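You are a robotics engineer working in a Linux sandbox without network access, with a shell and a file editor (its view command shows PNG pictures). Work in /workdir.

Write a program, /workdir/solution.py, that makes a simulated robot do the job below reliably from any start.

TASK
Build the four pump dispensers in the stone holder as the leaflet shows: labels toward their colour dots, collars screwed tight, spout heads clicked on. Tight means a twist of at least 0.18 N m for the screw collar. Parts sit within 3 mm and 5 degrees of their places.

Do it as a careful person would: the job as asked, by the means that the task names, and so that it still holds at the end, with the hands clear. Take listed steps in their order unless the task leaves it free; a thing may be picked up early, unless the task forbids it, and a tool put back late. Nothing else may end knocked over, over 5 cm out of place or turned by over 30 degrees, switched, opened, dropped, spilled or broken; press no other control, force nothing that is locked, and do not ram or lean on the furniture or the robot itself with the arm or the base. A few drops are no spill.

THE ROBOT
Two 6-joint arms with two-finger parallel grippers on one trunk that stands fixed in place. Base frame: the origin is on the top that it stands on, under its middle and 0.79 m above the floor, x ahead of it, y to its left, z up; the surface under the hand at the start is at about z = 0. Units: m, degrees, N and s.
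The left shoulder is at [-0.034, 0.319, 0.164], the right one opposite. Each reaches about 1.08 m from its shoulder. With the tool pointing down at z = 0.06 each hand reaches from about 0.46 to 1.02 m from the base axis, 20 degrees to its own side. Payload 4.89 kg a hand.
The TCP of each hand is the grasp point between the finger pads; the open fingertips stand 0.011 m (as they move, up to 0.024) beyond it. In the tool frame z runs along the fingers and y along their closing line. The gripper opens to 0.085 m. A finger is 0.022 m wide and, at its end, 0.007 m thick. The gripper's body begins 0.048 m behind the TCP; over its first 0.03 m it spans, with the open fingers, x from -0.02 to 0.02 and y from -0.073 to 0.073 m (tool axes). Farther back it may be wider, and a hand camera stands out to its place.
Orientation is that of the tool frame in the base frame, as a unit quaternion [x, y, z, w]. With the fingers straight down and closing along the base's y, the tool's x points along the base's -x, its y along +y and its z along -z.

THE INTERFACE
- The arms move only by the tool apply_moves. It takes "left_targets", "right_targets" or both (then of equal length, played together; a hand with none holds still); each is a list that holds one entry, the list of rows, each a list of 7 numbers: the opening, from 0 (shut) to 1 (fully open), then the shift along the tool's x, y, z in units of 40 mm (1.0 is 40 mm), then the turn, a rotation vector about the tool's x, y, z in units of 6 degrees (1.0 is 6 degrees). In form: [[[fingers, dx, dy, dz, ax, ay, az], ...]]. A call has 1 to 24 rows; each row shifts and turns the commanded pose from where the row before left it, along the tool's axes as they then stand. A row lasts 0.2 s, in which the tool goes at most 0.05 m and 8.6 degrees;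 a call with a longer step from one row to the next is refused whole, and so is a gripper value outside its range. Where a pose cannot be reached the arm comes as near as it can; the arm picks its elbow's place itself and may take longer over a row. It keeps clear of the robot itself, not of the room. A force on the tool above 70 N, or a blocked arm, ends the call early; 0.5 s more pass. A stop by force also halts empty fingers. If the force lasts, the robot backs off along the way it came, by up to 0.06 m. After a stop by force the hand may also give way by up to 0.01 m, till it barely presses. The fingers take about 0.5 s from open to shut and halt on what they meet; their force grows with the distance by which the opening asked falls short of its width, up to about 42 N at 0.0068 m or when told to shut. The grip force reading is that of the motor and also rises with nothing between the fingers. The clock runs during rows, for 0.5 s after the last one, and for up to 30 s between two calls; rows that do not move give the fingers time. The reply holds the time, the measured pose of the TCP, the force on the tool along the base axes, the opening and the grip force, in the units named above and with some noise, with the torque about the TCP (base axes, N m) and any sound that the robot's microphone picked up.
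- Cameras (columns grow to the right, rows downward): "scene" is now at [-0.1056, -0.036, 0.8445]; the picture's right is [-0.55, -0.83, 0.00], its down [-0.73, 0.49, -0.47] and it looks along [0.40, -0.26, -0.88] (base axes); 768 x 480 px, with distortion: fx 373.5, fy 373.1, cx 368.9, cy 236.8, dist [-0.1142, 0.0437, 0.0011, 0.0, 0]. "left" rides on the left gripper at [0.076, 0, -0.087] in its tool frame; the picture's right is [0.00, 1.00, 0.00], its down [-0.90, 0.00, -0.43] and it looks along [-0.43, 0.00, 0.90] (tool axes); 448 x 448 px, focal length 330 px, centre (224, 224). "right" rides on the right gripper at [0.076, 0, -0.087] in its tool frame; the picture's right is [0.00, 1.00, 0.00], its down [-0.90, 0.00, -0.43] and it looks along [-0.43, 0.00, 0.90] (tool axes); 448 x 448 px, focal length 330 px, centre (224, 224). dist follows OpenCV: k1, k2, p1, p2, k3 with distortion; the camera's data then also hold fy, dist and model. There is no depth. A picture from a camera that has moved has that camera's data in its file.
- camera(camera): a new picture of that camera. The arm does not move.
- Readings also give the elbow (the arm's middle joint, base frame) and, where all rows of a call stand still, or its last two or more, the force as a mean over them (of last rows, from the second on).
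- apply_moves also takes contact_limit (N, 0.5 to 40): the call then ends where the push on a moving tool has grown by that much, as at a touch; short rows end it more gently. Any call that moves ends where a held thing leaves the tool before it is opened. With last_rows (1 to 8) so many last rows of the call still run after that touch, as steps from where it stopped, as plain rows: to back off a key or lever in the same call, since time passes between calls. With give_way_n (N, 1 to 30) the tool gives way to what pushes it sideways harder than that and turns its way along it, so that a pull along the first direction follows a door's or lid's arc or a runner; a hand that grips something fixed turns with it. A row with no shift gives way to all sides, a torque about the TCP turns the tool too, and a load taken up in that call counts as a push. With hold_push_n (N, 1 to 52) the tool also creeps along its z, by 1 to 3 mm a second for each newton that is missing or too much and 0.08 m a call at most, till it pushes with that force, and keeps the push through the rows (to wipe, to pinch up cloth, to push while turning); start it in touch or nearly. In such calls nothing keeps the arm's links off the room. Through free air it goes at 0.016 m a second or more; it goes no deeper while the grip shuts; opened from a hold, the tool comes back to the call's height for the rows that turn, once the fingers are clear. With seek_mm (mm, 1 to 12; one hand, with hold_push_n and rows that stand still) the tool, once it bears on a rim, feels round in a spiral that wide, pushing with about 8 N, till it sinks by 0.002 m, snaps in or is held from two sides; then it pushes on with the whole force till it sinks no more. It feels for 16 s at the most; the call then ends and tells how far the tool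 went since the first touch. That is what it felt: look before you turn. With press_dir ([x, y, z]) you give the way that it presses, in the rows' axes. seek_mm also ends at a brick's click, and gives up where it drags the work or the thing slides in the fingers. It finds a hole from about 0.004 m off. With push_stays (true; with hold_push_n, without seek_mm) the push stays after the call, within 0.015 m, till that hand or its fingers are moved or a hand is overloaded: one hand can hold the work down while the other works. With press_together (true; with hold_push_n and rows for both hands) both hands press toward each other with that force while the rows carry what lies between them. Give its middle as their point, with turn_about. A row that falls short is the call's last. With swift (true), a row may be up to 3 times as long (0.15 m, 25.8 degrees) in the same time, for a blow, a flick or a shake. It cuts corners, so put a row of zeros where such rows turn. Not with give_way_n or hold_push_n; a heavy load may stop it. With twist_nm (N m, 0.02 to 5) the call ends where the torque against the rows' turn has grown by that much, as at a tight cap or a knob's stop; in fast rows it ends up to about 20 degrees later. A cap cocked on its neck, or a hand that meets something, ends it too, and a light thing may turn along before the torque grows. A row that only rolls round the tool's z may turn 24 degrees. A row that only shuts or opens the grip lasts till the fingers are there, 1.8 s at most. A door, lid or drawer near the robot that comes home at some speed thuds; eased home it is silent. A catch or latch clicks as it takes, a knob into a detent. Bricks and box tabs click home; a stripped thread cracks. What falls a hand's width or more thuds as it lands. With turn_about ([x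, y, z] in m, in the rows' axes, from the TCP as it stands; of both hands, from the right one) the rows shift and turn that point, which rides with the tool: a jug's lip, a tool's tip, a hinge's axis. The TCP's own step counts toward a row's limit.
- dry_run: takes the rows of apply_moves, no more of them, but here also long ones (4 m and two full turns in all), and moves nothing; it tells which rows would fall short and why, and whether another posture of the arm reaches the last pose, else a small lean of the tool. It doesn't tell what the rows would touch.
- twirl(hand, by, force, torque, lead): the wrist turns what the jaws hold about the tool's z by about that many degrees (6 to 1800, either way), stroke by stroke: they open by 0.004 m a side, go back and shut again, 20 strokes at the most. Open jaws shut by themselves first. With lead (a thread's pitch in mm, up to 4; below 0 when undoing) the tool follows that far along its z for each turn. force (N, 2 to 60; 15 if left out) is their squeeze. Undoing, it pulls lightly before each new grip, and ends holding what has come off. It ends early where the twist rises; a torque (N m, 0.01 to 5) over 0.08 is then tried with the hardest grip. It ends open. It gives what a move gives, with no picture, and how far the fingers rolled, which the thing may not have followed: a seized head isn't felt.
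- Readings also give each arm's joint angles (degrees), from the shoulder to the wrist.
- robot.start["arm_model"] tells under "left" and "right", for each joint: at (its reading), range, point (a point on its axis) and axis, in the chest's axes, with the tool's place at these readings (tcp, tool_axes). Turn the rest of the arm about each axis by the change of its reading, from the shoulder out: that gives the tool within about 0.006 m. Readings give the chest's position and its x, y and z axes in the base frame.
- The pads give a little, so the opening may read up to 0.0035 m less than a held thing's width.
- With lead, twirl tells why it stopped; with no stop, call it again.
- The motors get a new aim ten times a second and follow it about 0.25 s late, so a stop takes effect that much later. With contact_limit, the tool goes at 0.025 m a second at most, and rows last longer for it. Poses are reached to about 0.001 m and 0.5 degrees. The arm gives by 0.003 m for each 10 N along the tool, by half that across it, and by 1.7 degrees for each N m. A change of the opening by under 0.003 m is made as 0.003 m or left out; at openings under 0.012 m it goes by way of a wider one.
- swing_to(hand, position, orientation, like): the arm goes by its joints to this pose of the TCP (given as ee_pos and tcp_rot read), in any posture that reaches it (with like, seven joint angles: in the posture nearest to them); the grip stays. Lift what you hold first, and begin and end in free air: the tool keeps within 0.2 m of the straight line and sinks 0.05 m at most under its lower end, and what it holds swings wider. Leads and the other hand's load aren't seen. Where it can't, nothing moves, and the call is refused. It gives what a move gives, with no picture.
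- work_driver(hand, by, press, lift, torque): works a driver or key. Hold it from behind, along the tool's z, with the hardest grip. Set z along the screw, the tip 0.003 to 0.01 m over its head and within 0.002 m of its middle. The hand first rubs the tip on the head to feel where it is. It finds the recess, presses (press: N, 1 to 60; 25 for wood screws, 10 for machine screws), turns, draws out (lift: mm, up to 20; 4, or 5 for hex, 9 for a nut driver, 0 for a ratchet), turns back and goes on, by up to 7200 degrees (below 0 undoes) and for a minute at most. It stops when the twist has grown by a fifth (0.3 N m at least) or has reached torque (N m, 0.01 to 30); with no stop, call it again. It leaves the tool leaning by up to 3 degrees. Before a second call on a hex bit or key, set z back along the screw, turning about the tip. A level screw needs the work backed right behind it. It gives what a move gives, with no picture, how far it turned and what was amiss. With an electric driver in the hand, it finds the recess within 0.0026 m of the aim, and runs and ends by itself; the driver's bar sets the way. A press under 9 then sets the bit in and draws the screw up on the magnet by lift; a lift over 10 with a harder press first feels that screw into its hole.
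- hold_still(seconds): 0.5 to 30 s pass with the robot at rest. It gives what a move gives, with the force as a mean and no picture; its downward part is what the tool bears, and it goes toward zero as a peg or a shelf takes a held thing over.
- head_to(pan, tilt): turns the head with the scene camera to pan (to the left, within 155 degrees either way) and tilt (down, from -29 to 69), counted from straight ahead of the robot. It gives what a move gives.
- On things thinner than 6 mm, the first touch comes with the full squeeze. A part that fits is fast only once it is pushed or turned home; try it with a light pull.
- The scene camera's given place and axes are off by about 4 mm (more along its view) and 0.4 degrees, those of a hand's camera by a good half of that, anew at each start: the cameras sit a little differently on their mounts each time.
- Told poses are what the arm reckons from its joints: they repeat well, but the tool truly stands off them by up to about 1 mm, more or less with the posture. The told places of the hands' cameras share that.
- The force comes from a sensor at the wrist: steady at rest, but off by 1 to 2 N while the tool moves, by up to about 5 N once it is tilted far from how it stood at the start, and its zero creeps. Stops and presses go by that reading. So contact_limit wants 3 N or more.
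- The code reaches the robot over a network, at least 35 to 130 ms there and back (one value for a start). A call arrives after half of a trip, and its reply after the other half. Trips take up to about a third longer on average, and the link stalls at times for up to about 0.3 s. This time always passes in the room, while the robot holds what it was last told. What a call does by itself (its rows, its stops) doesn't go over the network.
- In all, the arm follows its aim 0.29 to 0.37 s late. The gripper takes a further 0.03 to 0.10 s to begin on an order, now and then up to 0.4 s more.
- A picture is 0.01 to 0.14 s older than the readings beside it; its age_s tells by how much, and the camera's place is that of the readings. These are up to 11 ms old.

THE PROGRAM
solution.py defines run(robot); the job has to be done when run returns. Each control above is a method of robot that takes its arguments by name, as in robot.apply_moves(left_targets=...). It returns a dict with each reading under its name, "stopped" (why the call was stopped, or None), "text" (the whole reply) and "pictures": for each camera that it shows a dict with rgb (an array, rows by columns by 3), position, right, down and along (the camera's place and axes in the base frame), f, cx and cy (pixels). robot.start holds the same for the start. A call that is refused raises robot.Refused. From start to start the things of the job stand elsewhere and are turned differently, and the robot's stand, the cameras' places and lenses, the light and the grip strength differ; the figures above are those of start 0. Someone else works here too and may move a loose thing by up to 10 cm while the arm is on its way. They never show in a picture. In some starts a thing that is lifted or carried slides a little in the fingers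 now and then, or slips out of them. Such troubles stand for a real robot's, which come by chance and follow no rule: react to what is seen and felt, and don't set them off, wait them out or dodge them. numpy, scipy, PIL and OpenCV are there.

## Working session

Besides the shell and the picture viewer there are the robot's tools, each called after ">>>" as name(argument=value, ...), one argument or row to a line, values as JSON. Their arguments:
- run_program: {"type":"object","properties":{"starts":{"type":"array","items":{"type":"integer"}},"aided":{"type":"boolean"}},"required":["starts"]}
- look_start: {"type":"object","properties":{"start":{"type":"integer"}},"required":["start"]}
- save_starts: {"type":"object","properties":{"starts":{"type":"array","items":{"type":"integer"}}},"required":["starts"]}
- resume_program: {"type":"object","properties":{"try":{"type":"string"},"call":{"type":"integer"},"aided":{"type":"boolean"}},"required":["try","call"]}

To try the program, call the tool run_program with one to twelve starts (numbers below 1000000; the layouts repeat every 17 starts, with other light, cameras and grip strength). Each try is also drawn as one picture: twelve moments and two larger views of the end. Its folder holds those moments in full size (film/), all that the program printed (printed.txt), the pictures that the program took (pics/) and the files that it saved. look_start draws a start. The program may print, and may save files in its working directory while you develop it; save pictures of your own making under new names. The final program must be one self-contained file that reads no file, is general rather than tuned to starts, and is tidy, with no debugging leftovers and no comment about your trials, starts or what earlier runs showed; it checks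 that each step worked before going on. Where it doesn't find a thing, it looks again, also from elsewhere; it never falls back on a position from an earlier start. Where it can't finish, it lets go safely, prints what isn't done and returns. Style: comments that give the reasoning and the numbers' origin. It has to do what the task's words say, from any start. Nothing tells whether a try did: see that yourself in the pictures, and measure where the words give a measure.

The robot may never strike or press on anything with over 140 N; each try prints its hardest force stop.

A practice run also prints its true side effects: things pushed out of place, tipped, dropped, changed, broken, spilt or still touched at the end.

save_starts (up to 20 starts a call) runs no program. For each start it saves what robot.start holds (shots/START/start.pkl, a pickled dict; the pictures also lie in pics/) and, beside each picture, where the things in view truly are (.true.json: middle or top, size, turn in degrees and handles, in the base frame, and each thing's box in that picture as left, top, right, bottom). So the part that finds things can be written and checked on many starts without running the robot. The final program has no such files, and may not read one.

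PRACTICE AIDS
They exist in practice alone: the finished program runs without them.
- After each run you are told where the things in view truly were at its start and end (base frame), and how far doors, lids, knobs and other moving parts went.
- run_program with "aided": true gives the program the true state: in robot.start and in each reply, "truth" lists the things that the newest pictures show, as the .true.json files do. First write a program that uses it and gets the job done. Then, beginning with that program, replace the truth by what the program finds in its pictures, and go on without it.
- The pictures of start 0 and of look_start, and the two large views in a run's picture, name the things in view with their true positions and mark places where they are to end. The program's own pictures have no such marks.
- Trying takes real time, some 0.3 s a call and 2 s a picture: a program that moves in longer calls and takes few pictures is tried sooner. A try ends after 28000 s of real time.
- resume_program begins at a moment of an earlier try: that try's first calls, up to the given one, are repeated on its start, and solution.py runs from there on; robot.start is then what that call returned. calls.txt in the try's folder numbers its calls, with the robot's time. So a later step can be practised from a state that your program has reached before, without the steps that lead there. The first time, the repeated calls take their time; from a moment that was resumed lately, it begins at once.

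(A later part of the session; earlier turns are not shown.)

```bash
cd /workdir; grep -v "stops so far" runs/020_start0/printed.txt | head -220 | cut -c1-220
```

```text
cameras {'left': (np.float64(0.99), array([-1.1,  0.4,  2. ])), 'right': (np.float64(0.95), array([-0.3, -0.2, -1.9]))}
  search holder pic[0, 1, 2, 3, 4] 12s 
      holder [ 337.4 -214.1    0. ] y168 sc 0.62
  search bottle pic[0, 1, 2, 3, 4] 16s 
      bottle [350.5  70.5   6. ] y2 sc 0.85
      bottle [315.9  -8.8   5.9] y72 sc 0.76
      bottle [426.4  73.    6.8] y2 sc 0.68
      bottle [430.8  -5.1   7. ] y2 sc 0.56
    read bottle [350.5  70.5   6. ] y2 True [156 102 108]
    read bottle [315.9  -8.8   5.9] y-108 True [ 48 147 134]
    read bottle [426.4  73.    6.8] y-88 True [143  91  48]
    read bottle [430.8  -5.1   7. ] y-88 True [150 125  24]
  search pump pic[0, 1, 2, 3, 4] 4s 
      pump [ 338.1 -492.8    9.5] y0 sc 0.86
      pump [ 272.  -492.7    9.6] y0 sc 0.87
      pump [ 206.  -492.4   10.3] y0 sc 0.86
      pump [ 404.5 -493.1    9. ] y0 sc 0.65
  search collar pic[0, 1, 2, 3, 4] 4s 
      collar [ 404.7 -434.9    6.2] y0 sc 0.87
      collar [ 142.5 -524.7    3.8] y0 sc 0.84
      collar [ 301.5 -449.1    6.1] y0 sc 0.79
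      collar [ 242.6 -429.3    5.5] y0 sc 0.77
  search head pic[0, 1, 2, 3, 4] 21s 
      head [295.6 124.9  -0.5] y-21 sc 0.85
      head [193.5  57.3   6.1] y156 sc 0.86
      head [257.1  -6.6   6. ] y-122 sc 0.81
      head [ 216.3 -109.7    1.3] y-140 sc 0.81
    measure pic[5, 6] holder moved [-0.8 -0.2  0. ] 0 sc 0.63 ERR [ 0.5 -0.3  0. ] 180
    dots holder [ 336.5 -214.3    0. ] y-12  ERR [ 0.5 -0.3  0. ] -0 [[175, 113, 25], [141, 97, 110], [131, 91, 60], [38, 139, 133]]
PICK #17 t60 left bottle [315.9  -8.8   5.9] y-108 heading 72 lean 0 cost 20 -> 3 bottle [ 436.2 -236.    10. ] y-12 cpu 62 real 108
    measure pic[7] bottle moved [-0.4 -0.1  0.1] -1 sc 0.92 ERR [-0.5  0.  -0.5] -1
    measure pic[7, 8] bottle moved [-0.  0.  0.] -0 sc 0.91 ERR [-0.5  0.  -0.5] -1
    feel #25 t76 False off [ 0.  -0.2 -0.2] f [0.2 0.4 0.6] w 60.3
    in_hand pic9 moved [ 0.5 -0.2  0. ] turn [-0.  -0.3  0.2] sc 0.81 ERR [ 0.7  0.1 -0.2] -1
    measure pic[9] holder moved [ 0.1 -0.2  0. ] 0 sc 0.87 ERR [ 0.6 -0.5  0. ] -0
    feel #33 t92 True off [ 0.2 -0.4  7.2] f [-0.1  0.1  1.1] w 44.0
    measure pic[10] bottle moved [0.1 0.1 0. ] -0 sc 0.89 ERR [ 0.3 -0.  -0.5] -0
    on_axis pic10 bottle moved [-0.1  0.5 -0.7] 0 sc 0.90 ERR [ 0.4  0.1 -1.2] -0
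    rise bottle -0.7
PICK #36 t95 left bottle [426.4  73.    6.8] y-88 heading 92 lean 0 cost 18 -> 2 bottle [ 369.8 -221.7   10. ] y-12 cpu 67 real 154
    measure pic[11] bottle moved [ 0.3  0.  -0.8] -1 sc 0.86 ERR [-0.3  0.  -0.5] -1
    measure pic[11, 12] bottle moved [ 0.1 -0.  -0. ] 0 sc 0.81 ERR [-0.2  0.  -0.5] -1
    feel #43 t108 False off [-0.5 -0.  -0.2] f [-0.1  0.3  0.7] w 60.1
    in_hand pic13 moved [1.2 0.1 0. ] turn [ 0.1 -0.3  0. ] sc 0.80 ERR [ 0.6 -0.1  0.2] -1
    measure pic[13] holder moved [0.  0.3 0. ] -0 sc 0.82 ERR [ 0.6 -0.2  0. ] -0
    feel #51 t124 True off [ 0.4 -0.1  7. ] f [0.  0.1 1.4] w 44.0
    measure pic[14] bottle moved [-1.2  0.1  0. ] 1 sc 0.90 ERR [-0.3  0.6 -0.5] -0
    on_axis pic14 bottle moved [0.1 0.8 1. ] -1 sc 0.89 ERR [-0.5  1.   0.5] -1
    rise bottle 1.0
PICK #54 t127 left bottle [350.5  70.5   6. ] y2 heading 182 lean 0 cost 2 -> 1 bottle [ 303.4 -207.    10. ] y-12 cpu 73 real 193
    measure pic[15] bottle moved [-0.3 -0.  -0. ] -1 sc 0.81 ERR [ 0.3  0.5 -0.5] 89
    measure pic[15, 16] bottle moved [-0.1 -0.   0. ] 3 sc 0.80 ERR [ 0.2  0.5 -0.5] 92
    feel #61 t140 False off [ 0.4 -0.2  0.2] f [-0.2  0.7  0.5] w 60.1
    in_hand pic17 moved [ 0.3  0.  -0.2] turn [ 0.1 -0.3  1.3] sc 0.76 ERR [ 0.6 -0.4  0.4] 91
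    measure pic[17] holder moved [-0.1 -0.   0. ] 0 sc 0.74 ERR [ 0.6 -0.3  0. ] -0
    feel #69 t156 True off [-0.2 -0.   7. ] f [-0.1  0.8  1.3] w 44.4
    measure pic[18] bottle moved [-0.6  0.   0. ] -1 sc 0.80 ERR [-0.2 -0.  -0.5] 90
    on_axis pic18 bottle moved [ 0.  -0.   1.2] 1 sc 0.82 ERR [-0.4  0.   0.7] 90
    rise bottle 1.2
PICK #72 t159 left bottle [430.8  -5.1   7. ] y-88 heading -88 lean 15 cost 37 -> 0 bottle [ 236.9 -192.6   10. ] y-12 cpu 78 real 231
    measure pic[19] bottle moved [-1.4  0.5 -1. ] -1 sc 0.86 ERR [-0.6  0.3 -0.5] -1
    measure pic[19, 20] bottle moved [ 0.  -0.1  0. ] 0 sc 0.92 ERR [-0.6  0.2 -0.5] -0
    feel #80 t173 False off [-0.1 -0.2 -0.7] f [0.2 0.6 0.1] w 60.1
    in_hand pic21 moved [ 0.7 -0.   0.2] turn [ 0.1 -0.3 -0.8] sc 0.72 ERR [-0.5  0.5  0.2] -0
    measure pic[21] holder moved [-1.   0.2 -0. ] -0 sc 0.84 ERR [-0.4 -0.1  0. ] -0
    feel #89 t196 True off [-0.5 -0.7  7.1] f [-0.2  0.2  1.7] w 44.0
    measure pic[22] bottle moved [-0.  -0.3 -0. ] 1 sc 0.90 ERR [-0.1  0.4 -0.5] 0
    on_axis pic22 bottle moved [0.1 0.1 0.4] -0 sc 0.89 ERR [-0.   0.4 -0.1] 0
    rise bottle 0.4
PICK #92 t199 right pump [ 338.1 -492.8    9.5] y0 heading 140 lean 0 cost 0 -> 3 pump [ 435.2 -235.9   33. ] y68 cpu 86 real 285
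    measure pic[23] pump moved [ 0.3  0.1 -0.5] 0 sc 0.85 ERR [0.5 0.2 0. ]
    measure pic[23, 24] pump moved [0.  0.2 0. ] 0 sc 0.87 ERR [0.5 0.4 0. ]
    feel #103 t228 False off [-0.4  0.7  0.1] f [-0.6  0.4  0.7] w 34.0
    in_hand pic25 moved [ 0.9 -0.3 -0. ] turn [ 0.4 -0.3  0. ] sc 0.79 ERR [0.3 0.4 0.6] truetilt 1
    measure pic[25] bottle moved [-0.   0.3  0. ] 0 sc 0.74 ERR [ 0.3  0.3 -0.5] -0
    feel #111 t245 True off [0.9 1.2 7.1] f [-0.4  0.3  1.7] w 12.7
    measure pic[26] bottle moved [0.5 0.4 0. ] 1 sc 0.96 ERR [ 0.8  0.6 -0.5] 1
    on_axis pic26 pump moved [-0.2 -0.   3.3] -0 sc 0.92 ERR [-0.7 -0.1  3.3]
    rise pump 3.3
PICK #114 t248 right pump [ 404.5 -493.1    9. ] y0 heading 150 lean 0 cost 0 -> 2 pump [ 368.8 -221.3   33. ] y38 cpu 93 real 338
    measure pic[27] pump moved [-0.2  0.7  0. ] 0 sc 0.84 ERR [0.3 0.6 0. ]
    measure pic[27, 28] pump moved [0.3 0.  0. ] 0 sc 0.86 ERR [0.6 0.7 0. ]
    feel #122 t262 False off [ 0.1 -0.1  0.1] f [0.2 0.  0.7] w 34.4
    in_hand pic29 moved [ 0.7 -0.3  0. ] turn [ 0.1 -0.2 -0. ] sc 0.75 ERR [0.5 0.4 0.4]
    measure pic[29] bottle moved [0.2 0.9 0. ] -0 sc 0.78 ERR [-0.1  1.5 -0.5] -0
    feel #130 t279 True off [ 0. -0.  7.] f [0.1 0.3 1.3] w 13.2
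    measure pic[30] bottle moved [-0.2 -0.   0. ] 0 sc 0.90 ERR [-0.3  1.5 -0.5] -0
    on_axis pic30 pump moved [-0.2 -0.1  0.6] -0 sc 0.93 ERR [0.4 0.7 0.6]
    rise pump 0.6
PICK #133 t282 right pump [ 272.  -492.7    9.6] y0 heading 120 lean 15 cost 12 -> 1 pump [ 302.4 -206.8   33. ] y78 cpu 100 real 380
    measure pic[31] pump moved [ 0.3  0.4 -0.6] 0 sc 0.80 ERR [0.3 0.7 0. ]
    measure pic[31, 32] pump moved [-0.1 -0.3  0. ] 0 sc 0.84 ERR [0.2 0.4 0. ]
    feel #141 t297 False off [ 0.  -0.2  0.3] f [ 0.2 -0.1 -0.1] w 34.0
    in_hand pic33 moved [ 1.3  0.3 -0.1] turn [-0.3 -0.5 -0.1] sc 0.73 ERR [0.3 0.8 0.1]
    measure pic[33] bottle moved [-1.4  0.4  0. ] 1 sc 0.64 ERR [-1.6  0.4 -0.5] 91
    feel #148 t312 True off [0.7 0.4 7.1] f [0.8 0.3 2.1] w 13.2
    measure pic[34] bottle moved [-0.6 -1.2  0. ] -0 sc 0.72 ERR [-2.2 -0.7 -0.5] 90
    on_axis pic34 pump moved [0.3 0.2 8.3] -0 sc 0.89 ERR [-1.2 -0.1  8.3]
    rise pump 8.3
Trouble: a pump did not stay in its place.
  TIDY #151 t315 [ 305.7 -205.8  260.1]
  search pump pic[35, 36, 37, 38, 39, 40, 41] 187s 
PICK #173 t375 right pump [ 206.  -492.4   10.3] y0 heading 130 lean 25 cost 20 -> 1 pump [ 302.4 -206.8   33. ] y68 cpu 294 real 662
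    measure pic[42] pump moved [ 0.4 -0.3 -1.3] 0 sc 0.83 ERR [0.4 0.3 0. ]
    measure pic[42, 43] pump moved [-0.  -0.1  0. ] 0 sc 0.84 ERR [0.4 0.2 0. ]
    feel #181 t422 False off [-0.2 -0.4  0.6] f [-0.4 -0.1 -0.5] w 34.0
    in_hand pic44 moved [-5.3 -2.3  0.4] turn [0.2 4.6 0.1] sc 0.54 ERR [-1.8 -0.8 -0.6]
    measure pic[44] bottle moved [1.  1.3 0. ] -0 sc 0.59 ERR [-1.1  0.5 -0.5] 90
    feel #188 t434 True off [ 0.  -0.  79.1] f [-0.1  0.7  0.9] w 12.7
Once more: a pump does not go in.
    in_hand pic45 moved [5.4 2.2 0.4] turn [-0.1 -4.4 -0. ] sc 0.63 ERR [-0.3  0.5  0.3] truetilt 6
    measure pic[45] bottle moved [ 0.1 -0.5  0. ] -0 sc 0.58 ERR [-1.  -0.  -0.5] 90
Once more: the right arm was stopped: stopped in row 2 (right hand): the force on the tool passed its limit at 93 N (the readings are from after the stop); the commanded pose is now the measured one.
    in_hand pic46 moved [ 11.8   4.2 -28.5] turn [-0.1 -6.8 -0.1] sc 0.53 (no truth)
    measure pic[46] bottle [ 302. -207.   10.] y-13 -> NONE ERR [ 4.   3.  -4.5] 89 truetilt 10
Once more: the place for a pump is not to be seen.
    in_hand pic47 moved [ -4.3  -2.3 -28.7] turn [0.1 3.4 0.1] sc 0.54 (no truth)
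    measure pic[47] bottle [ 302. -207.   10.] y-13 -> NONE ERR [ 4.   3.  -4.5] 89 truetilt 10
Trouble: the place for a pump is not to be seen.
  TIDY #200 t450 [ 284.1 -213.7  288.8]
    feel #204 t461 False off [ 0.  -0.   0.1] f [-0.8  0.  -0.9] w 12.7
Trouble: a pump finds nothing to stand on.
  TIDY #204 t461 [ 210.3 -496.8  155.2]
    feel #208 t468 False off [ 0.3  0.3 -0.5] f [-0.7  0.3 -0.4] w 12.7
Trouble: a pump finds nothing to stand on.
  TIDY #208 t468 [ 210.6 -496.5  154.6]
    feel #212 t476 False off [-0.1  1.  -0.3] f [-0.9 -0.3 -0.9] w 12.7
Trouble: a pump finds nothing to stand on.
  TIDY #212 t476 [ 210.2 -495.8  154.8]
    feel #216 t483 False off [-0.4  0.3 -0.1] f [-0.9  0.1 -1.3] w 12.7
Trouble: a pump finds nothing to stand on.
  TIDY #216 t483 [ 209.9 -496.5  155. ]
    feel #220 t491 False off [ 0.1 -0.  -0.1] f [-1.   0.7 -0.5] w 12.7
Trouble: a pump finds nothing to stand on.
  TIDY #220 t491 [ 210.4 -496.8  155. ]
    feel #224 t499 False off [-0.1  0.3  0.2] f [-0.8  0.6 -0.8] w 12.7
Trouble: a pump finds nothing to stand on.
  TIDY #224 t499 [ 210.2 -496.5  155.3]
    feel #228 t506 False off [ 0.2  0.6 -0.3] f [-1.1  0.5 -1.1] w 12.7
Trouble: a pump finds nothing to stand on.
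  TIDY #228 t506 [ 210.5 -496.2  154.8]
    feel #232 t514 False off [-0.5 -0.1 -0.2] f [-0.5  0.1 -1.1] w 12.7
Trouble: a pump finds nothing to stand on.
  TIDY #232 t514 [ 209.8 -496.9  154.9]
    feel #236 t521 False off [-0.3 -0.1 -0.2] f [-1.1 -0.1 -1.3] w 12.7
Giving up: a pump finds nothing to stand on.
    feel #238 t526 True off [ 0.3 -0.5 64.9] f [-0.5  0.1 -0.1] w 12.7
Not done: no pump in place 1; no collar in place 1; no head in place 1; no pump in place 2; no collar in place 2; no head in place 2; no collar in place 3; no head in place 3; no collar in place 4; no head in place 4.
END #242 t538 cpu 309 real 856
```

View /workdir/runs/020_start0/film.png

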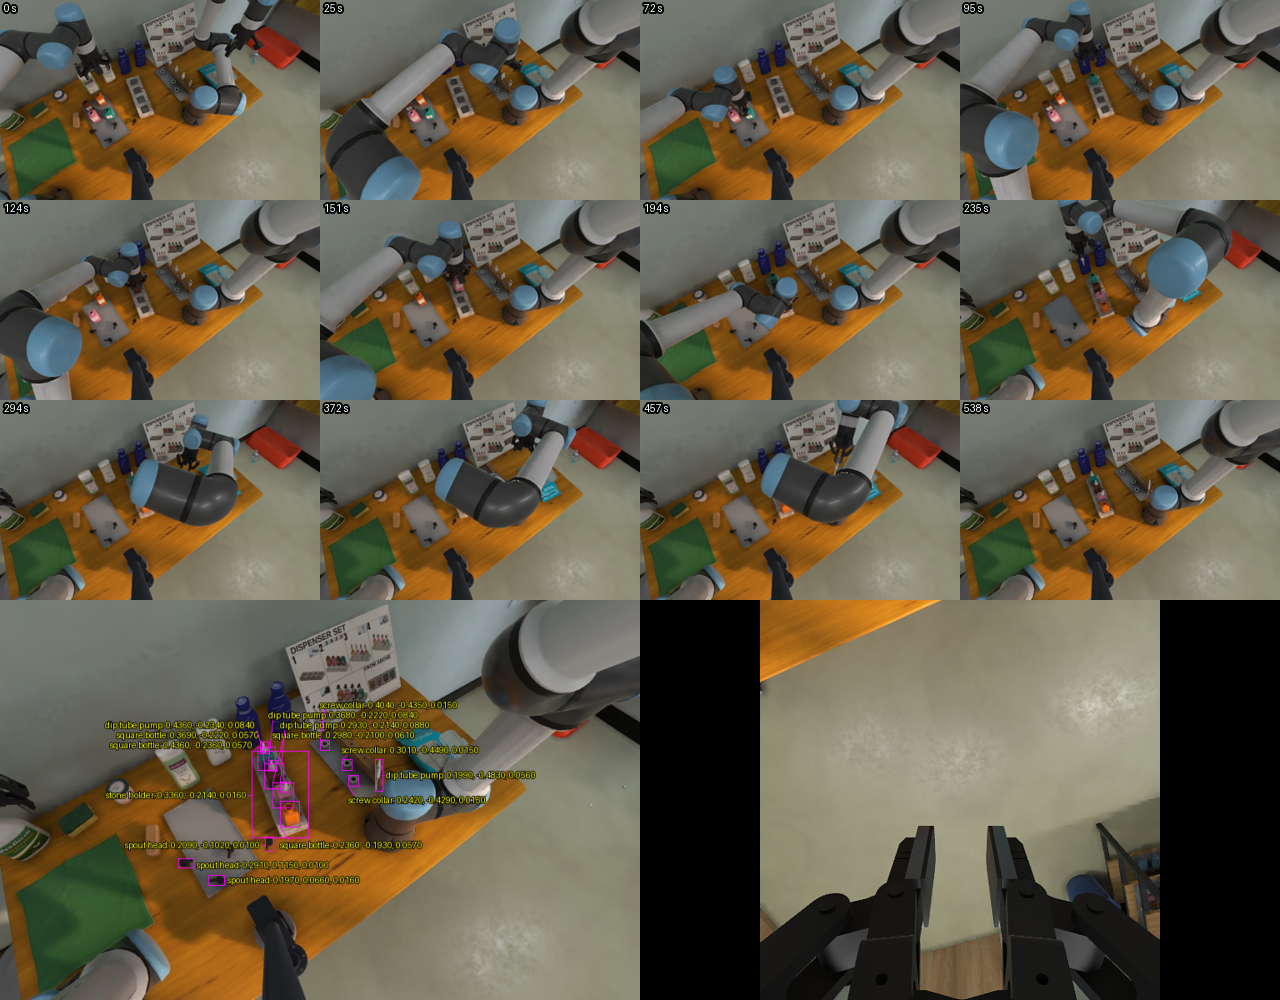

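```bash
cd /workdir; cat dev/logm.py dev/v.py; python3 dev/logm.py runs/020_start0 3 1 25 26 30 33 34 44 45 46 47
```

```text
import sys,pickle,cv2,numpy as np
def sheet(ims,out,cols,scale=1):
    ims=[cv2.resize(i,None,fx=scale,fy=scale,interpolation=cv2.INTER_CUBIC if scale>=1 else cv2.INTER_AREA) for i in ims]
    while len(ims)%cols: ims.append(np.zeros_like(ims[0]))
    cv2.imwrite(out,np.vstack([np.hstack(ims[i:i+cols]) for i in range(0,len(ims),cols)]))
def show(p,label='',gain=None):
    im=p['rgb'][::-1,::-1,::-1].astype(float)
    g=gain or min(3,200/np.percentile(im,97))
    im=np.clip(im*g,0,255).astype(np.uint8).copy(); cv2.putText(im,label,(5,18),0,0.55,(0,255,255),1); return im
if __name__=='__main__':
    L=pickle.load(open(sys.argv[1]+'/log.pkl','rb'))
    sheet([show(L[int(i)],i+' '+L[int(i)]['tag']) for i in sys.argv[4:]],'tmp/m.png',int(sys.argv[2]),float(sys.argv[3]))
import sys,pickle,glob,time; sys.path.insert(0,'/workdir/dev')
from logm import sheet
for f in sorted(glob.glob('/workdir/src/[a-f]_*.py')): exec(compile(open(f).read(),f,'exec'))
np.set_printoptions(precision=2,suppress=True,linewidth=200)
NAMES = {'stone holder':'holder','square bottle':'bottle','dip tube pump':'pump','screw collar':'collar','spout head':'head'}
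def truth(d):
    out=[]
    for t in d['truth']:
        if t['name'] in NAMES and t['tilt']<8:
            k=NAMES[t['name']]; th=Thing(k,np.array(t['centre'])-HEIGHT[k]/2*UP,t['yaw'])
            if k=='head': th.p=th.at(0,0.010,0)
            out.append(th)
    return out
def thing_of(s):
    t=Thing(s['kind'],s['p'],axes=s['axes']); t.pocket=s['pocket']; t.shape=s['shape'] if s['kind']=='rack' else SHAPES[s['kind']][-len(s['shape']):]; return t
def things(d): return [thing_of(s) for s in d['things']]
def mkpic(d,mount=None):
    place,cax=mount or d.get('mount') or (CAMERA_PLACE,CAMERA_AXES)
    A=np.array([d['right'],d['down'],d['along']]).T@CAMERA_AXES.T
    A=Rotation.from_matrix(A).as_matrix()
    h=Thing('hand',d['tcp'],axes=A); h.shape=hand_shape(d['width']); H=[h]
    if isinstance(d.get('load'),dict): H.append(thing_of(d['load']).carried_by(h.p,A))
    pic=Picture(d,d['tcp']+A@place,A@cax,H); pic.tool=(d['tcp'],A); return pic
def overlay(pic,items,centre=None,w=120,out=480,gain=None,others=[]):
    if centre is None: c=np.array([224,224]); w=448
    else: c=pic.project(centre)
    s=out/w; M=np.array([[-s,0,out/2+s*c[0]],[0,-s,out/2+s*c[1]]])
    im=cv2.warpAffine(pic.rgb,M,(out,out),flags=cv2.INTER_CUBIC)[...,::-1]
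    im=np.clip(im*(gain or min(3,220/max(np.percentile(im,97),1))),0,255).astype(np.uint8).copy()
    for th,col in items:
        P,N=pic.edges(th,[t for t in pic.hand if t.kind!=th.kind]+others,2.0)
        for q in pic.project(P)@M[:,:2].T+M[:,2]: cv2.circle(im,tuple(np.round(q*8).astype(int)),8,col,-1,cv2.LINE_AA,3)
    return im
def load(r): return pickle.load(open('/workdir/runs/%s/log.pkl'%r,'rb'))
```

View /workdir/tmp/m.png

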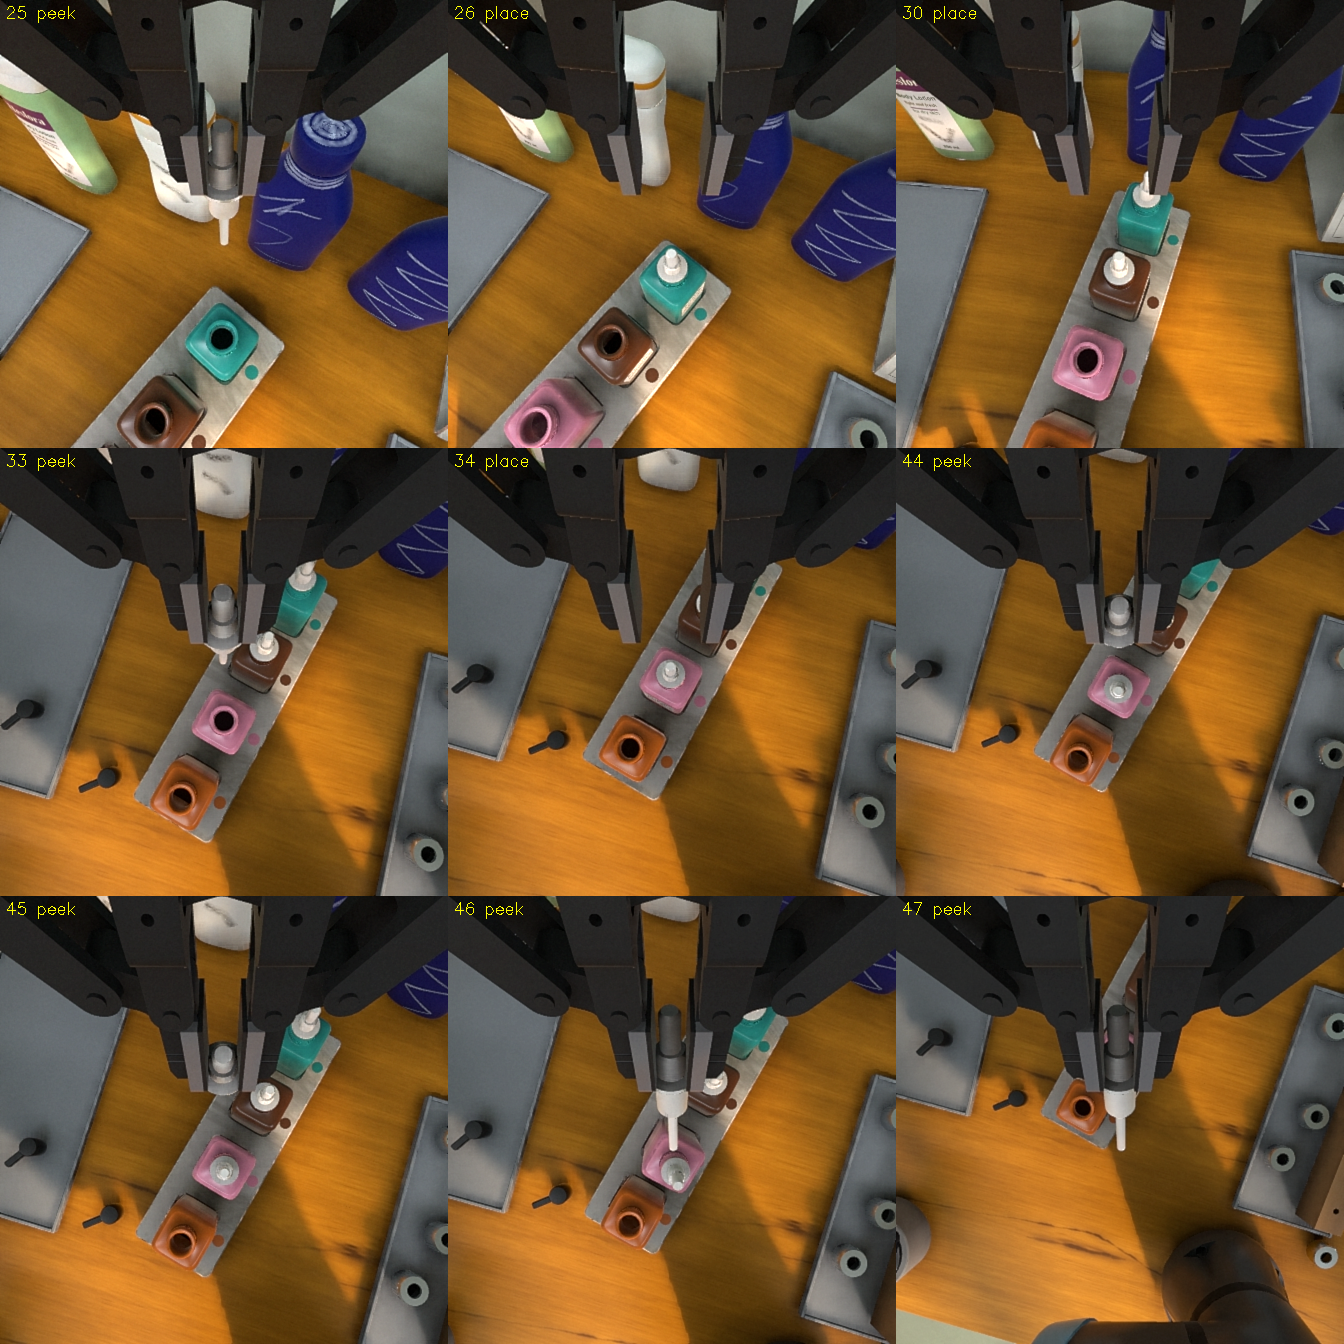

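```bash
cd /workdir; grep -v "stops so far" runs/020_start3/printed.txt | head -230 | cut -c1-200
```

```text
cameras {'left': (np.float64(0.99), array([-2.4,  0.6, -1.9])), 'right': (np.float64(0.95), array([1.2, 0.3, 0.5]))}
  search holder pic[0, 1, 2, 3, 4] 16s 
      holder [ 289.1 -129.5    0. ] y90 sc 0.61
  search bottle pic[0, 1, 2, 3, 4] 15s 
      bottle [330.8 158.4   4.8] y2 sc 0.89
      bottle [332.5  80.3   5.3] y2 sc 0.80
      bottle [409.6  82.2   5.2] y2 sc 0.81
      bottle [408.4 160.4   3.4] y2 sc 0.64
    read bottle [330.8 158.4   4.8] y-88 True [146 100 116]
    read bottle [332.5  80.3   5.3] y-88 True [ 46 139 137]
    read bottle [409.6  82.2   5.2] y-88 True [179 114  24]
    read bottle [408.4 160.4   3.4] y-88 True [133  93  62]
  search pump pic[0, 1, 2, 3, 4] 5s 
      pump [ 271.1 -392.6    8.1] y0 sc 0.87
      pump [ 337.  -392.5    8.1] y0 sc 0.86
      pump [ 403.  -392.5    8. ] y0 sc 0.82
      pump [ 205.  -392.7    8.5] y0 sc 0.81
  search collar pic[0, 1, 2, 3, 4] 5s 
      collar [ 434.  -475.    -1.5] y0 sc 0.91
      collar [ 364.3 -472.7   -1.5] y0 sc 0.88
      collar [ 158.  -284.1    0.1] y0 sc 0.87
      collar [ 218.  -320.7    5.8] y0 sc 0.74
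  search head pic[0, 1, 2, 3, 4] 20s 
      head [218.   50.3   5.4] y116 sc 0.89
      head [258.9 179.3   5.7] y-142 sc 0.88
      head [177.6 182.7   7.1] y-149 sc 0.87
      head [ 192.3 -144.1   -0.3] y119 sc 0.86
    measure pic[5, 6] holder moved [0.  0.3 0. ] -0 sc 0.60 ERR [-0.9  0.8  0. ] -180
    dots holder [ 289.1 -129.2    0. ] y-90  ERR [-0.9  0.8  0. ] 0 [[178, 115, 31], [144, 99, 115], [133, 93, 67], [45, 138, 136]]
PICK #17 t60 left bottle [409.6  82.2   5.2] y-88 heading 182 lean 0 cost 11 -> 0 bottle [289.  -27.2  10. ] y-90 cpu 65 real 115
    measure pic[7] bottle moved [ 0.2 -0.5  0.8] -0 sc 0.93 ERR [-1.2 -0.3 -0.5] 0
    measure pic[7, 8] bottle moved [0.1 0.  0. ] -1 sc 0.91 ERR [-1.1 -0.3 -0.5] -1
    feel #24 t74 False off [-1.4  1.  -0.8] f [ 0.2 -0.2  0.5] w 60.4
    in_hand pic9 moved [ 0.9 -0.2 -0.3] turn [ 0.1 -0.1  0.8] sc 0.81 ERR [ 0.1 -0.5 -0.3] -1
    measure pic[9] holder moved [-0.1 -0.6  0. ] -0 sc 0.75 ERR [-1.   0.1  0. ] 0
    feel #32 t90 True off [ 0.  -0.3  6.7] f [0.  0.2 1.2] w 44.0
    measure pic[10] bottle moved [-0.5  0.1  0. ] 0 sc 0.91 ERR [-0.6  0.2 -0.5] -1
    on_axis pic10 bottle moved [-0.   0.2  0.2] 0 sc 0.92 ERR [-0.7  0.2 -0.3] -0
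    rise bottle 0.2
PICK #35 t92 left bottle [330.8 158.4   4.8] y-88 heading 92 lean 0 cost 14 -> 1 bottle [288.9 -95.9  10. ] y-90 cpu 73 real 158
    measure pic[11] bottle moved [ 0.1 -0.1  1.2] -2 sc 0.88 ERR [-1.1  0.3 -0.5] -1
    measure pic[11, 12] bottle moved [ 0.2 -0.1  0. ] 2 sc 0.86 ERR [-0.9  0.2 -0.5] 1
    feel #43 t108 False off [ 1.   0.3 -0. ] f [ 0.3 -0.3  0.2] w 60.0
    in_hand pic13 moved [-0.4 -0.7 -0.3] turn [ 0.4 -0.4 -0.6] sc 0.80 ERR [-0.3  0.5 -0.5] 1 truetilt 1
    measure pic[13] holder moved [0.1 0.8 0. ] -0 sc 0.64 ERR [-0.9  0.9  0. ] -0
    feel #50 t123 True off [-0.2 -0.5  6.9] f [ 0.3 -0.4  1.5] w 44.0
    measure pic[14] bottle moved [-0.   0.6 -0. ] -2 sc 0.83 ERR [ 0.   1.5 -0.5] -1
    on_axis pic14 bottle moved [-0.4  0.   0. ] -1 sc 0.84 ERR [-0.1  1.5 -0.5] -2
    rise bottle 0.0
PICK #53 t126 left bottle [408.4 160.4   3.4] y-88 heading 92 lean 0 cost 2 -> 2 bottle [ 289.1 -163.1   10. ] y-90 cpu 80 real 198
    measure pic[15] bottle moved [-0.3  0.3  2.6] -1 sc 0.89 ERR [-1.   0.7 -0.5] 0
    measure pic[15, 16] bottle moved [-0.  -0.6  0. ] 0 sc 0.71 ERR [-1.   0.1 -0.5] 0
    feel #60 t140 False off [-0.  -0.1  0.2] f [-0.2 -0.1  0.4] w 60.0
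    in_hand pic17 moved [-0.  -0.7 -0.1] turn [-0.1 -0.4 -0.3] sc 0.70 ERR [-0.5 -0.3 -0.5] 0
    measure pic[17] holder moved [-0.1 -0.1  0. ] 0 sc 0.78 ERR [-1.   0.7  0. ] 0
    feel #67 t154 True off [ 0.4 -0.   6.7] f [-0.6 -0.7  1.5] w 44.0
    measure pic[18] bottle moved [-0.2  1.1  0. ] -0 sc 0.93 ERR [-1.2  0.8 -0.5] -0
    on_axis pic18 bottle moved [0.5 0.1 0.8] 0 sc 0.94 ERR [-1.   1.   0.3] 0
    rise bottle 0.8
PICK #70 t158 left bottle [332.5  80.3   5.3] y-88 heading 92 lean 0 cost 2 -> 3 bottle [ 289.  -231.3   10. ] y-90 cpu 88 real 238
    measure pic[19] bottle moved [0.3 0.2 0.7] -1 sc 0.83 ERR [-1.2  0.4 -0.5] -0
    measure pic[19, 20] bottle moved [ 0.1 -0.2  0. ] 0 sc 0.82 ERR [-1.1  0.3 -0.5] -0
    feel #78 t173 False off [ 0.3 -0.2 -0.3] f [-0.5 -0.2  0.2] w 60.0
    in_hand pic21 moved [-0.  -1.1 -0.5] turn [ 0.2 -0.3 -1.2] sc 0.82 ERR [ 0.1 -0.1 -0.6] 1
    measure pic[21] holder moved [0.1 0.1 0. ] -0 sc 0.78 ERR [-0.9  0.9  0. ] 0
    feel #86 t190 True off [ 0.6 -0.3  6.6] f [-0.2  0.1  1.8] w 44.0
    measure pic[22] bottle moved [0.7 0.5 0. ] -1 sc 0.93 ERR [-1.2  0.4 -0.5] 0
    on_axis pic22 bottle moved [-0.2  0.2 -0.2] -0 sc 0.93 ERR [-1.3  0.4 -0.7] 0
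    rise bottle -0.2
PICK #89 t193 left pump [ 337.  -392.5    8.1] y0 heading 120 lean 0 cost 3 -> 0 pump [289.  -27.1  33. ] y10 cpu 100 real 288
    measure pic[23] pump moved [-0.   0.2  0.9] 0 sc 0.84 ERR [-1.   0.7  0. ]
    measure pic[23, 24] pump moved [0.1 0.  0. ] 0 sc 0.85 ERR [-0.9  0.7  0. ]
    feel #96 t210 False off [-0.  -0.6  0. ] f [-0.1  0.1  0.2] w 34.3
    in_hand pic25 moved [ 1.3 -0.3 -0.1] turn [-0.6 -0.3 -0. ] sc 0.84 ERR [-0.3  0.  -0. ] truetilt 1
    measure pic[25] bottle moved [-0.4  0.1  0. ] 0 sc 0.77 ERR [-1.1  0.3 -0.5] -0
    feel #104 t226 True off [-0.3  0.   7.4] f [0.  0.2 1.5] w 13.3
    measure pic[26] bottle moved [-0.   0.5  0. ] 1 sc 0.91 ERR [-1.1  0.8 -0.5] 0
    on_axis pic26 pump moved [ 0.   0.2 -0.4] -0 sc 0.90 ERR [-0.6  0.7 -0.4]
    rise pump -0.4
PICK #107 t229 right pump [ 403.  -392.5    8. ] y0 heading 160 lean 0 cost 0 -> 1 pump [289.1 -95.1  33. ] y60 cpu 110 real 335
    measure pic[27] pump moved [ 0.8 -1.2  1. ] 0 sc 0.87 ERR [-0.1 -0.7  0. ]
    measure pic[27, 28] pump moved [0.1 0.2 0. ] 0 sc 0.85 ERR [-0.1 -0.5  0. ]
    feel #117 t256 False off [ 0.3  0.5 -0.8] f [-0.4  0.1 -0.2] w 34.0
    in_hand pic29 moved [ 1.  -0.3 -0. ] turn [ 0.5 -0.3 -0. ] sc 0.87 ERR [ 0.4  0.1 -0.1]
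    measure pic[29] bottle moved [ 0.9 -1.   0. ] 1 sc 0.63 ERR [ 0.9  0.5 -0.5] -0
    feel #125 t274 True off [0.4 0.5 7.5] f [-0.4  0.3  1.1] w 12.8
    measure pic[30] bottle moved [-0.  0.  0.] -0 sc 0.89 ERR [ 0.9  0.5 -0.5] -0
    on_axis pic30 pump moved [ 0.2 -0.3  1.5] -0 sc 0.92 ERR [-0.2 -0.5  1.4]
    rise pump 1.5
PICK #128 t277 right pump [ 271.1 -392.6    8.1] y0 heading 100 lean 0 cost 1 -> 2 pump [ 289.1 -163.1   33. ] y110 cpu 121 real 390
    measure pic[31] pump moved [ 0.5 -0.5  0.9] 0 sc 0.91 ERR [-0.4 -0.2  0. ]
    measure pic[31, 32] pump moved [-0.2 -0.4  0. ] 0 sc 0.87 ERR [-0.5 -0.5  0. ]
    feel #136 t294 False off [-0.2  0.2  0.2] f [-0.6  0.4  0.5] w 34.0
    in_hand pic33 moved [ 0.2  1.3 -0. ] turn [-0.8 -0.4 -0. ] sc 0.87 ERR [ 0.7 -0.4  0.2] truetilt 1
    measure pic[33] bottle moved [ 0.7 -1.4  0. ] 0 sc 0.87 ERR [-0.5 -0.6 -0.5] -0
    feel #144 t313 True off [ 0.1 -0.4  7. ] f [0. 0. 1.] w 12.8
    measure pic[34] bottle moved [-0.2 -0.3  0. ] 0 sc 0.88 ERR [-0.7 -0.9 -0.5] 0
    on_axis pic34 pump moved [ 0.  -0.2  1.5] 0 sc 0.89 ERR [ 0.3 -0.3  1.5]
    rise pump 1.5
PICK #147 t316 right pump [ 205.  -392.7    8.5] y0 heading 180 lean 25 cost 20 -> 3 pump [ 289.1 -231.1   33. ] y10 cpu 129 real 438
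    measure pic[35] pump moved [ 0.4 -0.9  0.5] 0 sc 0.89 ERR [-0.7 -0.6  0. ]
    measure pic[35, 36] pump moved [0.3 0.3 0. ] 0 sc 0.85 ERR [-0.3 -0.3  0. ]
    feel #155 t332 False off [ 0.4 -0.2 -0.8] f [-0.1  0.7 -0.5] w 34.0
    in_hand pic37 moved [ 0.5 -0.5  0. ] turn [ 0.3 -0.2  0.1] sc 0.75 ERR [-0.4  0.   0.7]
    measure pic[37] bottle moved [ 0.4 -1.3  0. ] 1 sc 0.83 ERR [-0.8 -0.9 -0.5] 1
    feel #162 t347 True off [-0.5 -1.   7.3] f [-0.1  1.4  0.5] w 13.3
    measure pic[38] bottle moved [0.1 0.4 0. ] -1 sc 0.91 ERR [ 0.3 -0.5 -0.5] 0
    on_axis pic38 pump moved [ 0.3 -0.2 -3.5] -0 sc 0.81 ERR [ 0.1  0.7 -3.5]
    rise pump -3.5
PICK #165 t350 right collar [ 364.3 -472.7   -1.5] y0 heading 140 lean 0 cost 0 -> 0 collar [289.  -27.1  91. ] y80 cpu 141 real 484
    measure pic[39] collar moved [ 0.4 -1.   1.5] 0 sc 0.81 ERR [-0.3 -0.7 -0.5]
    measure pic[39, 40] collar moved [0.2 0.1 0. ] 0 sc 0.85 ERR [-0.1 -0.6 -0.5]
    feel #173 t369 False off [ 0.1 -0.2 -0.7] f [-0.2  0.3  0. ] w 46.1
    in_hand pic41 moved [0.2 0.2 0.5] turn [ 0.  -0.6 -0. ] sc 0.86 ERR [-0.4  0.5 -0. ]
    measure pic[41] bottle moved [ 1.2 -1.3  0. ] -1 sc 0.84 ERR [ 0.1 -0.5 -0.5] -1
    measure pic[41] pump moved [ 0.1 -0.6  0. ] 0 sc 0.96 ERR [ 0.1 -0.3 -0. ]
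    feel #181 t385 True off [ 0.6  0.7 19.6] f [-0.4  0.5  1.1] w 30.4
    measure pic[42] bottle moved [1.  0.3 0. ] 0 sc 0.90 ERR [ 1.2 -0.2 -0.5] -0
    on_axis pic42 collar moved [-0.5 -0.2  0.8] 0 sc 0.88 ERR [ 0.7 -0.4  0.8]
    rise collar 9.3
PICK #184 t387 left collar [ 218.  -320.7    5.8] y0 heading 110 lean 0 cost 0 -> 1 collar [289.1 -95.1  91. ] y20 cpu 150 real 528
    measure pic[43] collar moved [0.3 0.3 0.2] 0 sc 0.92 ERR [-0.7  0.6 -0.5]
    measure pic[43, 44] collar moved [0.1 0.  0. ] 0 sc 0.81 ERR [-0.6  0.6 -0.5]
    feel #194 t414 False off [ 0.3  0.2 -0.6] f [-0.4  0.5 -0.1] w 46.4
    in_hand pic45 moved [ 0.1 -0.2 -0.2] turn [-0.2  0.2  0. ] sc 0.93 ERR [-0.4  0.2  0.1]
    measure pic[45] bottle moved [-1.1  0.8  0. ] -1 sc 0.81 ERR [-0.3  1.2 -0.5] -1
    measure pic[45] pump moved [-1.   1.3  0. ] 0 sc 0.96 ERR [-1.1  0.8 -0. ]
    feel #202 t429 True off [ 0.5 -1.2 15.5] f [-0.2  0.2  0.7] w 30.4
    measure pic[46] bottle moved [ 0.7 -0.7  0. ] -2 sc 0.88 ERR [ 0.5  0.6 -0.5] -3
    on_axis pic46 collar moved [-0.4  0.2 -0.3] -0 sc 0.85 ERR [-0.   0.8 -0.3]
    rise collar 8.2
PICK #205 t432 left collar [ 158.  -284.1    0.1] y0 heading 100 lean 0 cost 0 -> 2 collar [ 289.1 -163.1   91. ] y20 cpu 160 real 573
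    measure pic[47] collar moved [ 0.5  0.4 -0.1] 0 sc 0.86 ERR [-0.5  0.3 -0.5]
    measure pic[47, 48] collar moved [ 0.1 -0.1  0. ] 0 sc 0.84 ERR [-0.3  0.3 -0.5]
    feel #213 t446 False off [ 0.  -0.1  0.4] f [ 0.1  0.2 -0.2] w 46.1
    in_hand pic49 moved [-0.2  0.1 -0.1] turn [ 0.3  0.4 -0. ] sc 0.84 ERR [-0.4 -0.1  0.2] truetilt 1
    measure pic[49] bottle moved [-0.5  1.2  0. ] 0 sc 0.99 ERR [-1.2  0.3 -0.5] 0
    measure pic[49] pump moved [-0.6  0.2  0. ] 0 sc 0.95 ERR [-0.   0.5 -0. ]
    feel #220 t460 True off [ 0.4 -0.2 18.3] f [ 0.1  0.  -0.3] w 29.9
    measure pic[50] bottle moved [-0.3  0.2  0. ] -1 sc 0.78 ERR [-1.5  1.5 -0.5] -1
    on_axis pic50 collar moved [ 0.2 -0.1  1.3] 0 sc 0.82 ERR [-1.2  1.4  1.3]
    rise collar 9.8
PICK #223 t463 right collar [ 434.  -475.    -1.5] y0 heading 160 lean 0 cost 9 -> 3 collar [ 289.1 -231.1   91. ] y30 cpu 169 real 613
    measure pic[51] collar moved [ 0.4 -1.3  1.5] 0 sc 0.78 ERR [-0.6 -0.3 -0.5]
    measure pic[51, 52] collar moved [0.5 0.2 0. ] 0 sc 0.89 ERR [-0.1 -0.2 -0.5]
    feel #233 t490 False off [-0.1 -0.  -0.5] f [-0.3  0.1  0.3] w 46.4
    in_hand pic53 moved [-0.3  0.   0.6] turn [-0.  -0.5 -0. ] sc 0.94 ERR [-0.4 -0.1 -0. ]
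    measure pic[53] bottle moved [-0.1 -0.5  0. ] 1 sc 0.95 ERR [ 0.2 -0.9 -0.5] 1
    measure pic[53] pump moved [-0.7 -1.   0. ] 0 sc 0.91 ERR [-0.5  0.1 -0. ]
    feel #240 t505 True off [ 0.7  0.3 19. ] f [0.3 0.5 0.2] w 30.4
    measure pic[54] bottle moved [ 0.2 -0.7  0. ] -1 sc 0.91 ERR [ 0.4 -0.6 -0.5] -1
    on_axis pic54 collar moved [-0.6  0.2  1.2] -0 sc 0.86 ERR [-0.2 -0.4  1.2]
    rise collar 9.7
TIGHTEN #243 t507 0
    screw ('right', np.float64(220.0), 4)
    measure pic[55] bottle moved [0.2 0.2 0. ] 0 sc 0.89 ERR [ 1.3  0.1 -0.5] -0
    on_axis pic55 collar moved [-0.7 -0.1  0.8] 0 sc 0.94 ERR [ 0.6 -0.1  0.8]
    rise collar 9.3
    feel #248 t518 False off [-0.4  0.5  0.7] f [0.1 0.4 0.4] w 46.1
      #249 t585 twirl ['fingers rolled: 1050.0', 'strokes: 7']
    measure pic[56] bottle moved [-0.1 -0.1  0. ] -5 sc 0.86 ERR [ 0.3  0.  -0.5] -2
    on_axis pic56 collar moved [-0.1  0.2 -6.7] 0 sc 0.79 ERR [0.2 0.2 1.3]
    rise collar 1.8
Trouble: a collar is not screwed home yet.
  TIDY #251 t586 [291.  -27.8 186.7]
TIGHTEN #252 t589 0
    screw ('right', np.float64(150.0), 4)
    measure pic[57] bottle moved [-0.1 -0.1  0. ] 1 sc 0.90 ERR [ 0.2 -0.1 -0.5] -1
    on_axis pic57 collar moved [-0.2  0.1 -7.5] -0 sc 0.77 ERR [-0.1  0.   0.5]
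    rise collar 1.0
    feel #257 t599 False off [ 0.  -0.6 -0.5] f [-0.1  0.6  0.4] w 45.2
      #258 t613 twirl ['fingers rolled: 39.0', 'strokes: 2', 'stopped: the twist at the wrist rose to the torque asked for']
    measure pic[58] bottle moved [ 0.  -0.2  0. ] 1 sc 0.87 ERR [ 0.2 -0.3 -0.5] -2
    on_axis pic58 collar moved [-0.4  0.2 -0.2] -0 sc 0.81 ERR [-0.2 -0.1  1.4]
    rise collar 0.9
TIGHTEN #260 t615 1
    screw ('right', np.float64(140.0), 1)
    measure pic[59] bottle moved [ 0.7 -1.   0. ] 6 sc 0.81 ERR [ 1.2 -0.5 -0.5] 3
    on_axis pic59 collar moved [-0.3  0.7  0.6] 0 sc 0.75 ERR [0.8 0.3 0.6]
    rise collar 9.1
    feel #265 t625 False off [-0.1 -0.  -0.4] f [0.  0.1 0.3] w 44.9
      #266 t687 twirl ['fingers rolled: 980.0', 'strokes: 6']
    measure pic[60] bottle moved [0.3 0.4 0. ] -4 sc 0.91 ERR [ 0.5 -0.1 -0.5] 0
    on_axis pic60 collar moved [ 0.   0.3 -7.1] -0 sc 0.82 ERR [0.6 0.2 0.9]
    rise collar 1.4
Trouble: a collar is not screwed home yet.
  TIDY #268 t688 [289.9 -96.6 186.4]
TIGHTEN #269 t692 1
    screw ('right', np.float64(140.0), 4)
    measure pic[61] bottle moved [-0.3 -0.   0. ] -0 sc 0.95 ERR [ 0.2 -0.1 -0.5] -0
    on_axis pic61 collar moved [-0.2  0.2 -7. ] 0 sc 0.71 ERR [-0.   0.1  1. ]
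    rise collar 1.5
    feel #274 t702 False off [0.5 0.4 0.4] f [-0.4 -0.1  0.6] w 44.9
      #275 t727 twirl ['fingers rolled: 113.0', 'strokes: 3', 'stopped: the twist at the wrist rose to the torque asked for']
    measure pic[62] bottle moved [1.7 1.7 0. ] 12 sc 0.59 ERR [ 1.9  1.6 -0.5] 8
    on_axis pic62 collar moved [-0.2 -0.2 -7.3] 0 sc 0.64 ERR [ 1.6  1.5 -5.3]
    rise collar -5.8
TIGHTEN #277 t728 2
    screw ('right', np.float64(230.0), 1)
    measure pic[63] bottle moved [ 2.2 -1.   0. ] 4 sc 0.82 ERR [ 0.8  0.4 -0.5] 3
    on_axis pic63 collar moved [-0.7 -0.3  0.7] -0 sc 0.86 ERR [0.  0.1 0.7]
    rise collar 9.2
    feel #281 t737 False off [0.  0.2 0.2] f [-0.5  0.7  0.5] w 45.2
      #282 t801 twirl ['fingers rolled: 1080.0', 'strokes: 7']
    measure pic[64] bottle moved [-1.2 -0.9  0. ] -2 sc 0.84 ERR [-0.4 -0.5 -0.5] 4
    on_axis pic64 collar moved [ 0.2  0.2 -8.9] 0 sc 0.78 ERR [-0.2 -0.3  0.1]
    rise collar -0.4
Trouble: a collar is not screwed home yet.
  TIDY #284 t802 [ 290.4 -165.   186.4]
TIGHTEN #285 t806 2
    screw ('right', np.float64(130.0), 4)
    measure pic[65] bottle moved [0.4 0.1 0. ] -2 sc 0.93 ERR [-0.  -0.4 -0.5] 2
    on_axis pic65 collar moved [-0.   0.3 -7.4] 0 sc 0.82 ERR [-0.1  0.   1.6]
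    rise collar 1.1
    feel #290 t816 False off [ 0.4  0.5 -0.4] f [-0.5  0.3  0.3] w 45.2
      #291 t829 twirl ['fingers rolled: 24.0', 'strokes: 2', 'stopped: the twist at the wrist rose to the torque asked for']
    measure pic[66] bottle moved [-1.   1.9  0. ] 7 sc 0.74 ERR [-1.   1.5 -0.5] 6
    on_axis pic66 collar moved [ 0.5 -0.1  3.2] -0 sc 0.82 ERR [-0.5  1.4  4.8]
    rise collar 4.3
Trouble: a collar is not screwed home yet.
  TIDY #293 t830 [ 289.6 -164.   186.1]
TIGHTEN #294 t834 2
    screw ('right', np.float64(130.0), 1)
    measure pic[67] bottle moved [ 2.2 -3.   0. ] -7 sc 0.78 ERR [ 1.3 -1.6 -0.5] -1
    on_axis pic67 collar moved [-0.4  0.1 -4.8] -0 sc 0.70 ERR [ 0.9 -1.4 -3.2]
    rise collar -3.7
    feel #299 t842 False off [-0.3  0.4 -0.2] f [0.2 0.3 0. ] w 44.9
      #300 t855 twirl ['fingers rolled: 13.0', 'strokes: 2', 'stopped: the twist at the wrist rose to the torque asked for']
    measure pic[68] bottle moved [-1.3  1.2  0. ] 1 sc 0.91 ERR [-0.  -0.3 -0.5] 0
    on_axis pic68 collar moved [0.  0.3 1.5] -0 sc 0.75 ERR [0. 0. 2.]
```

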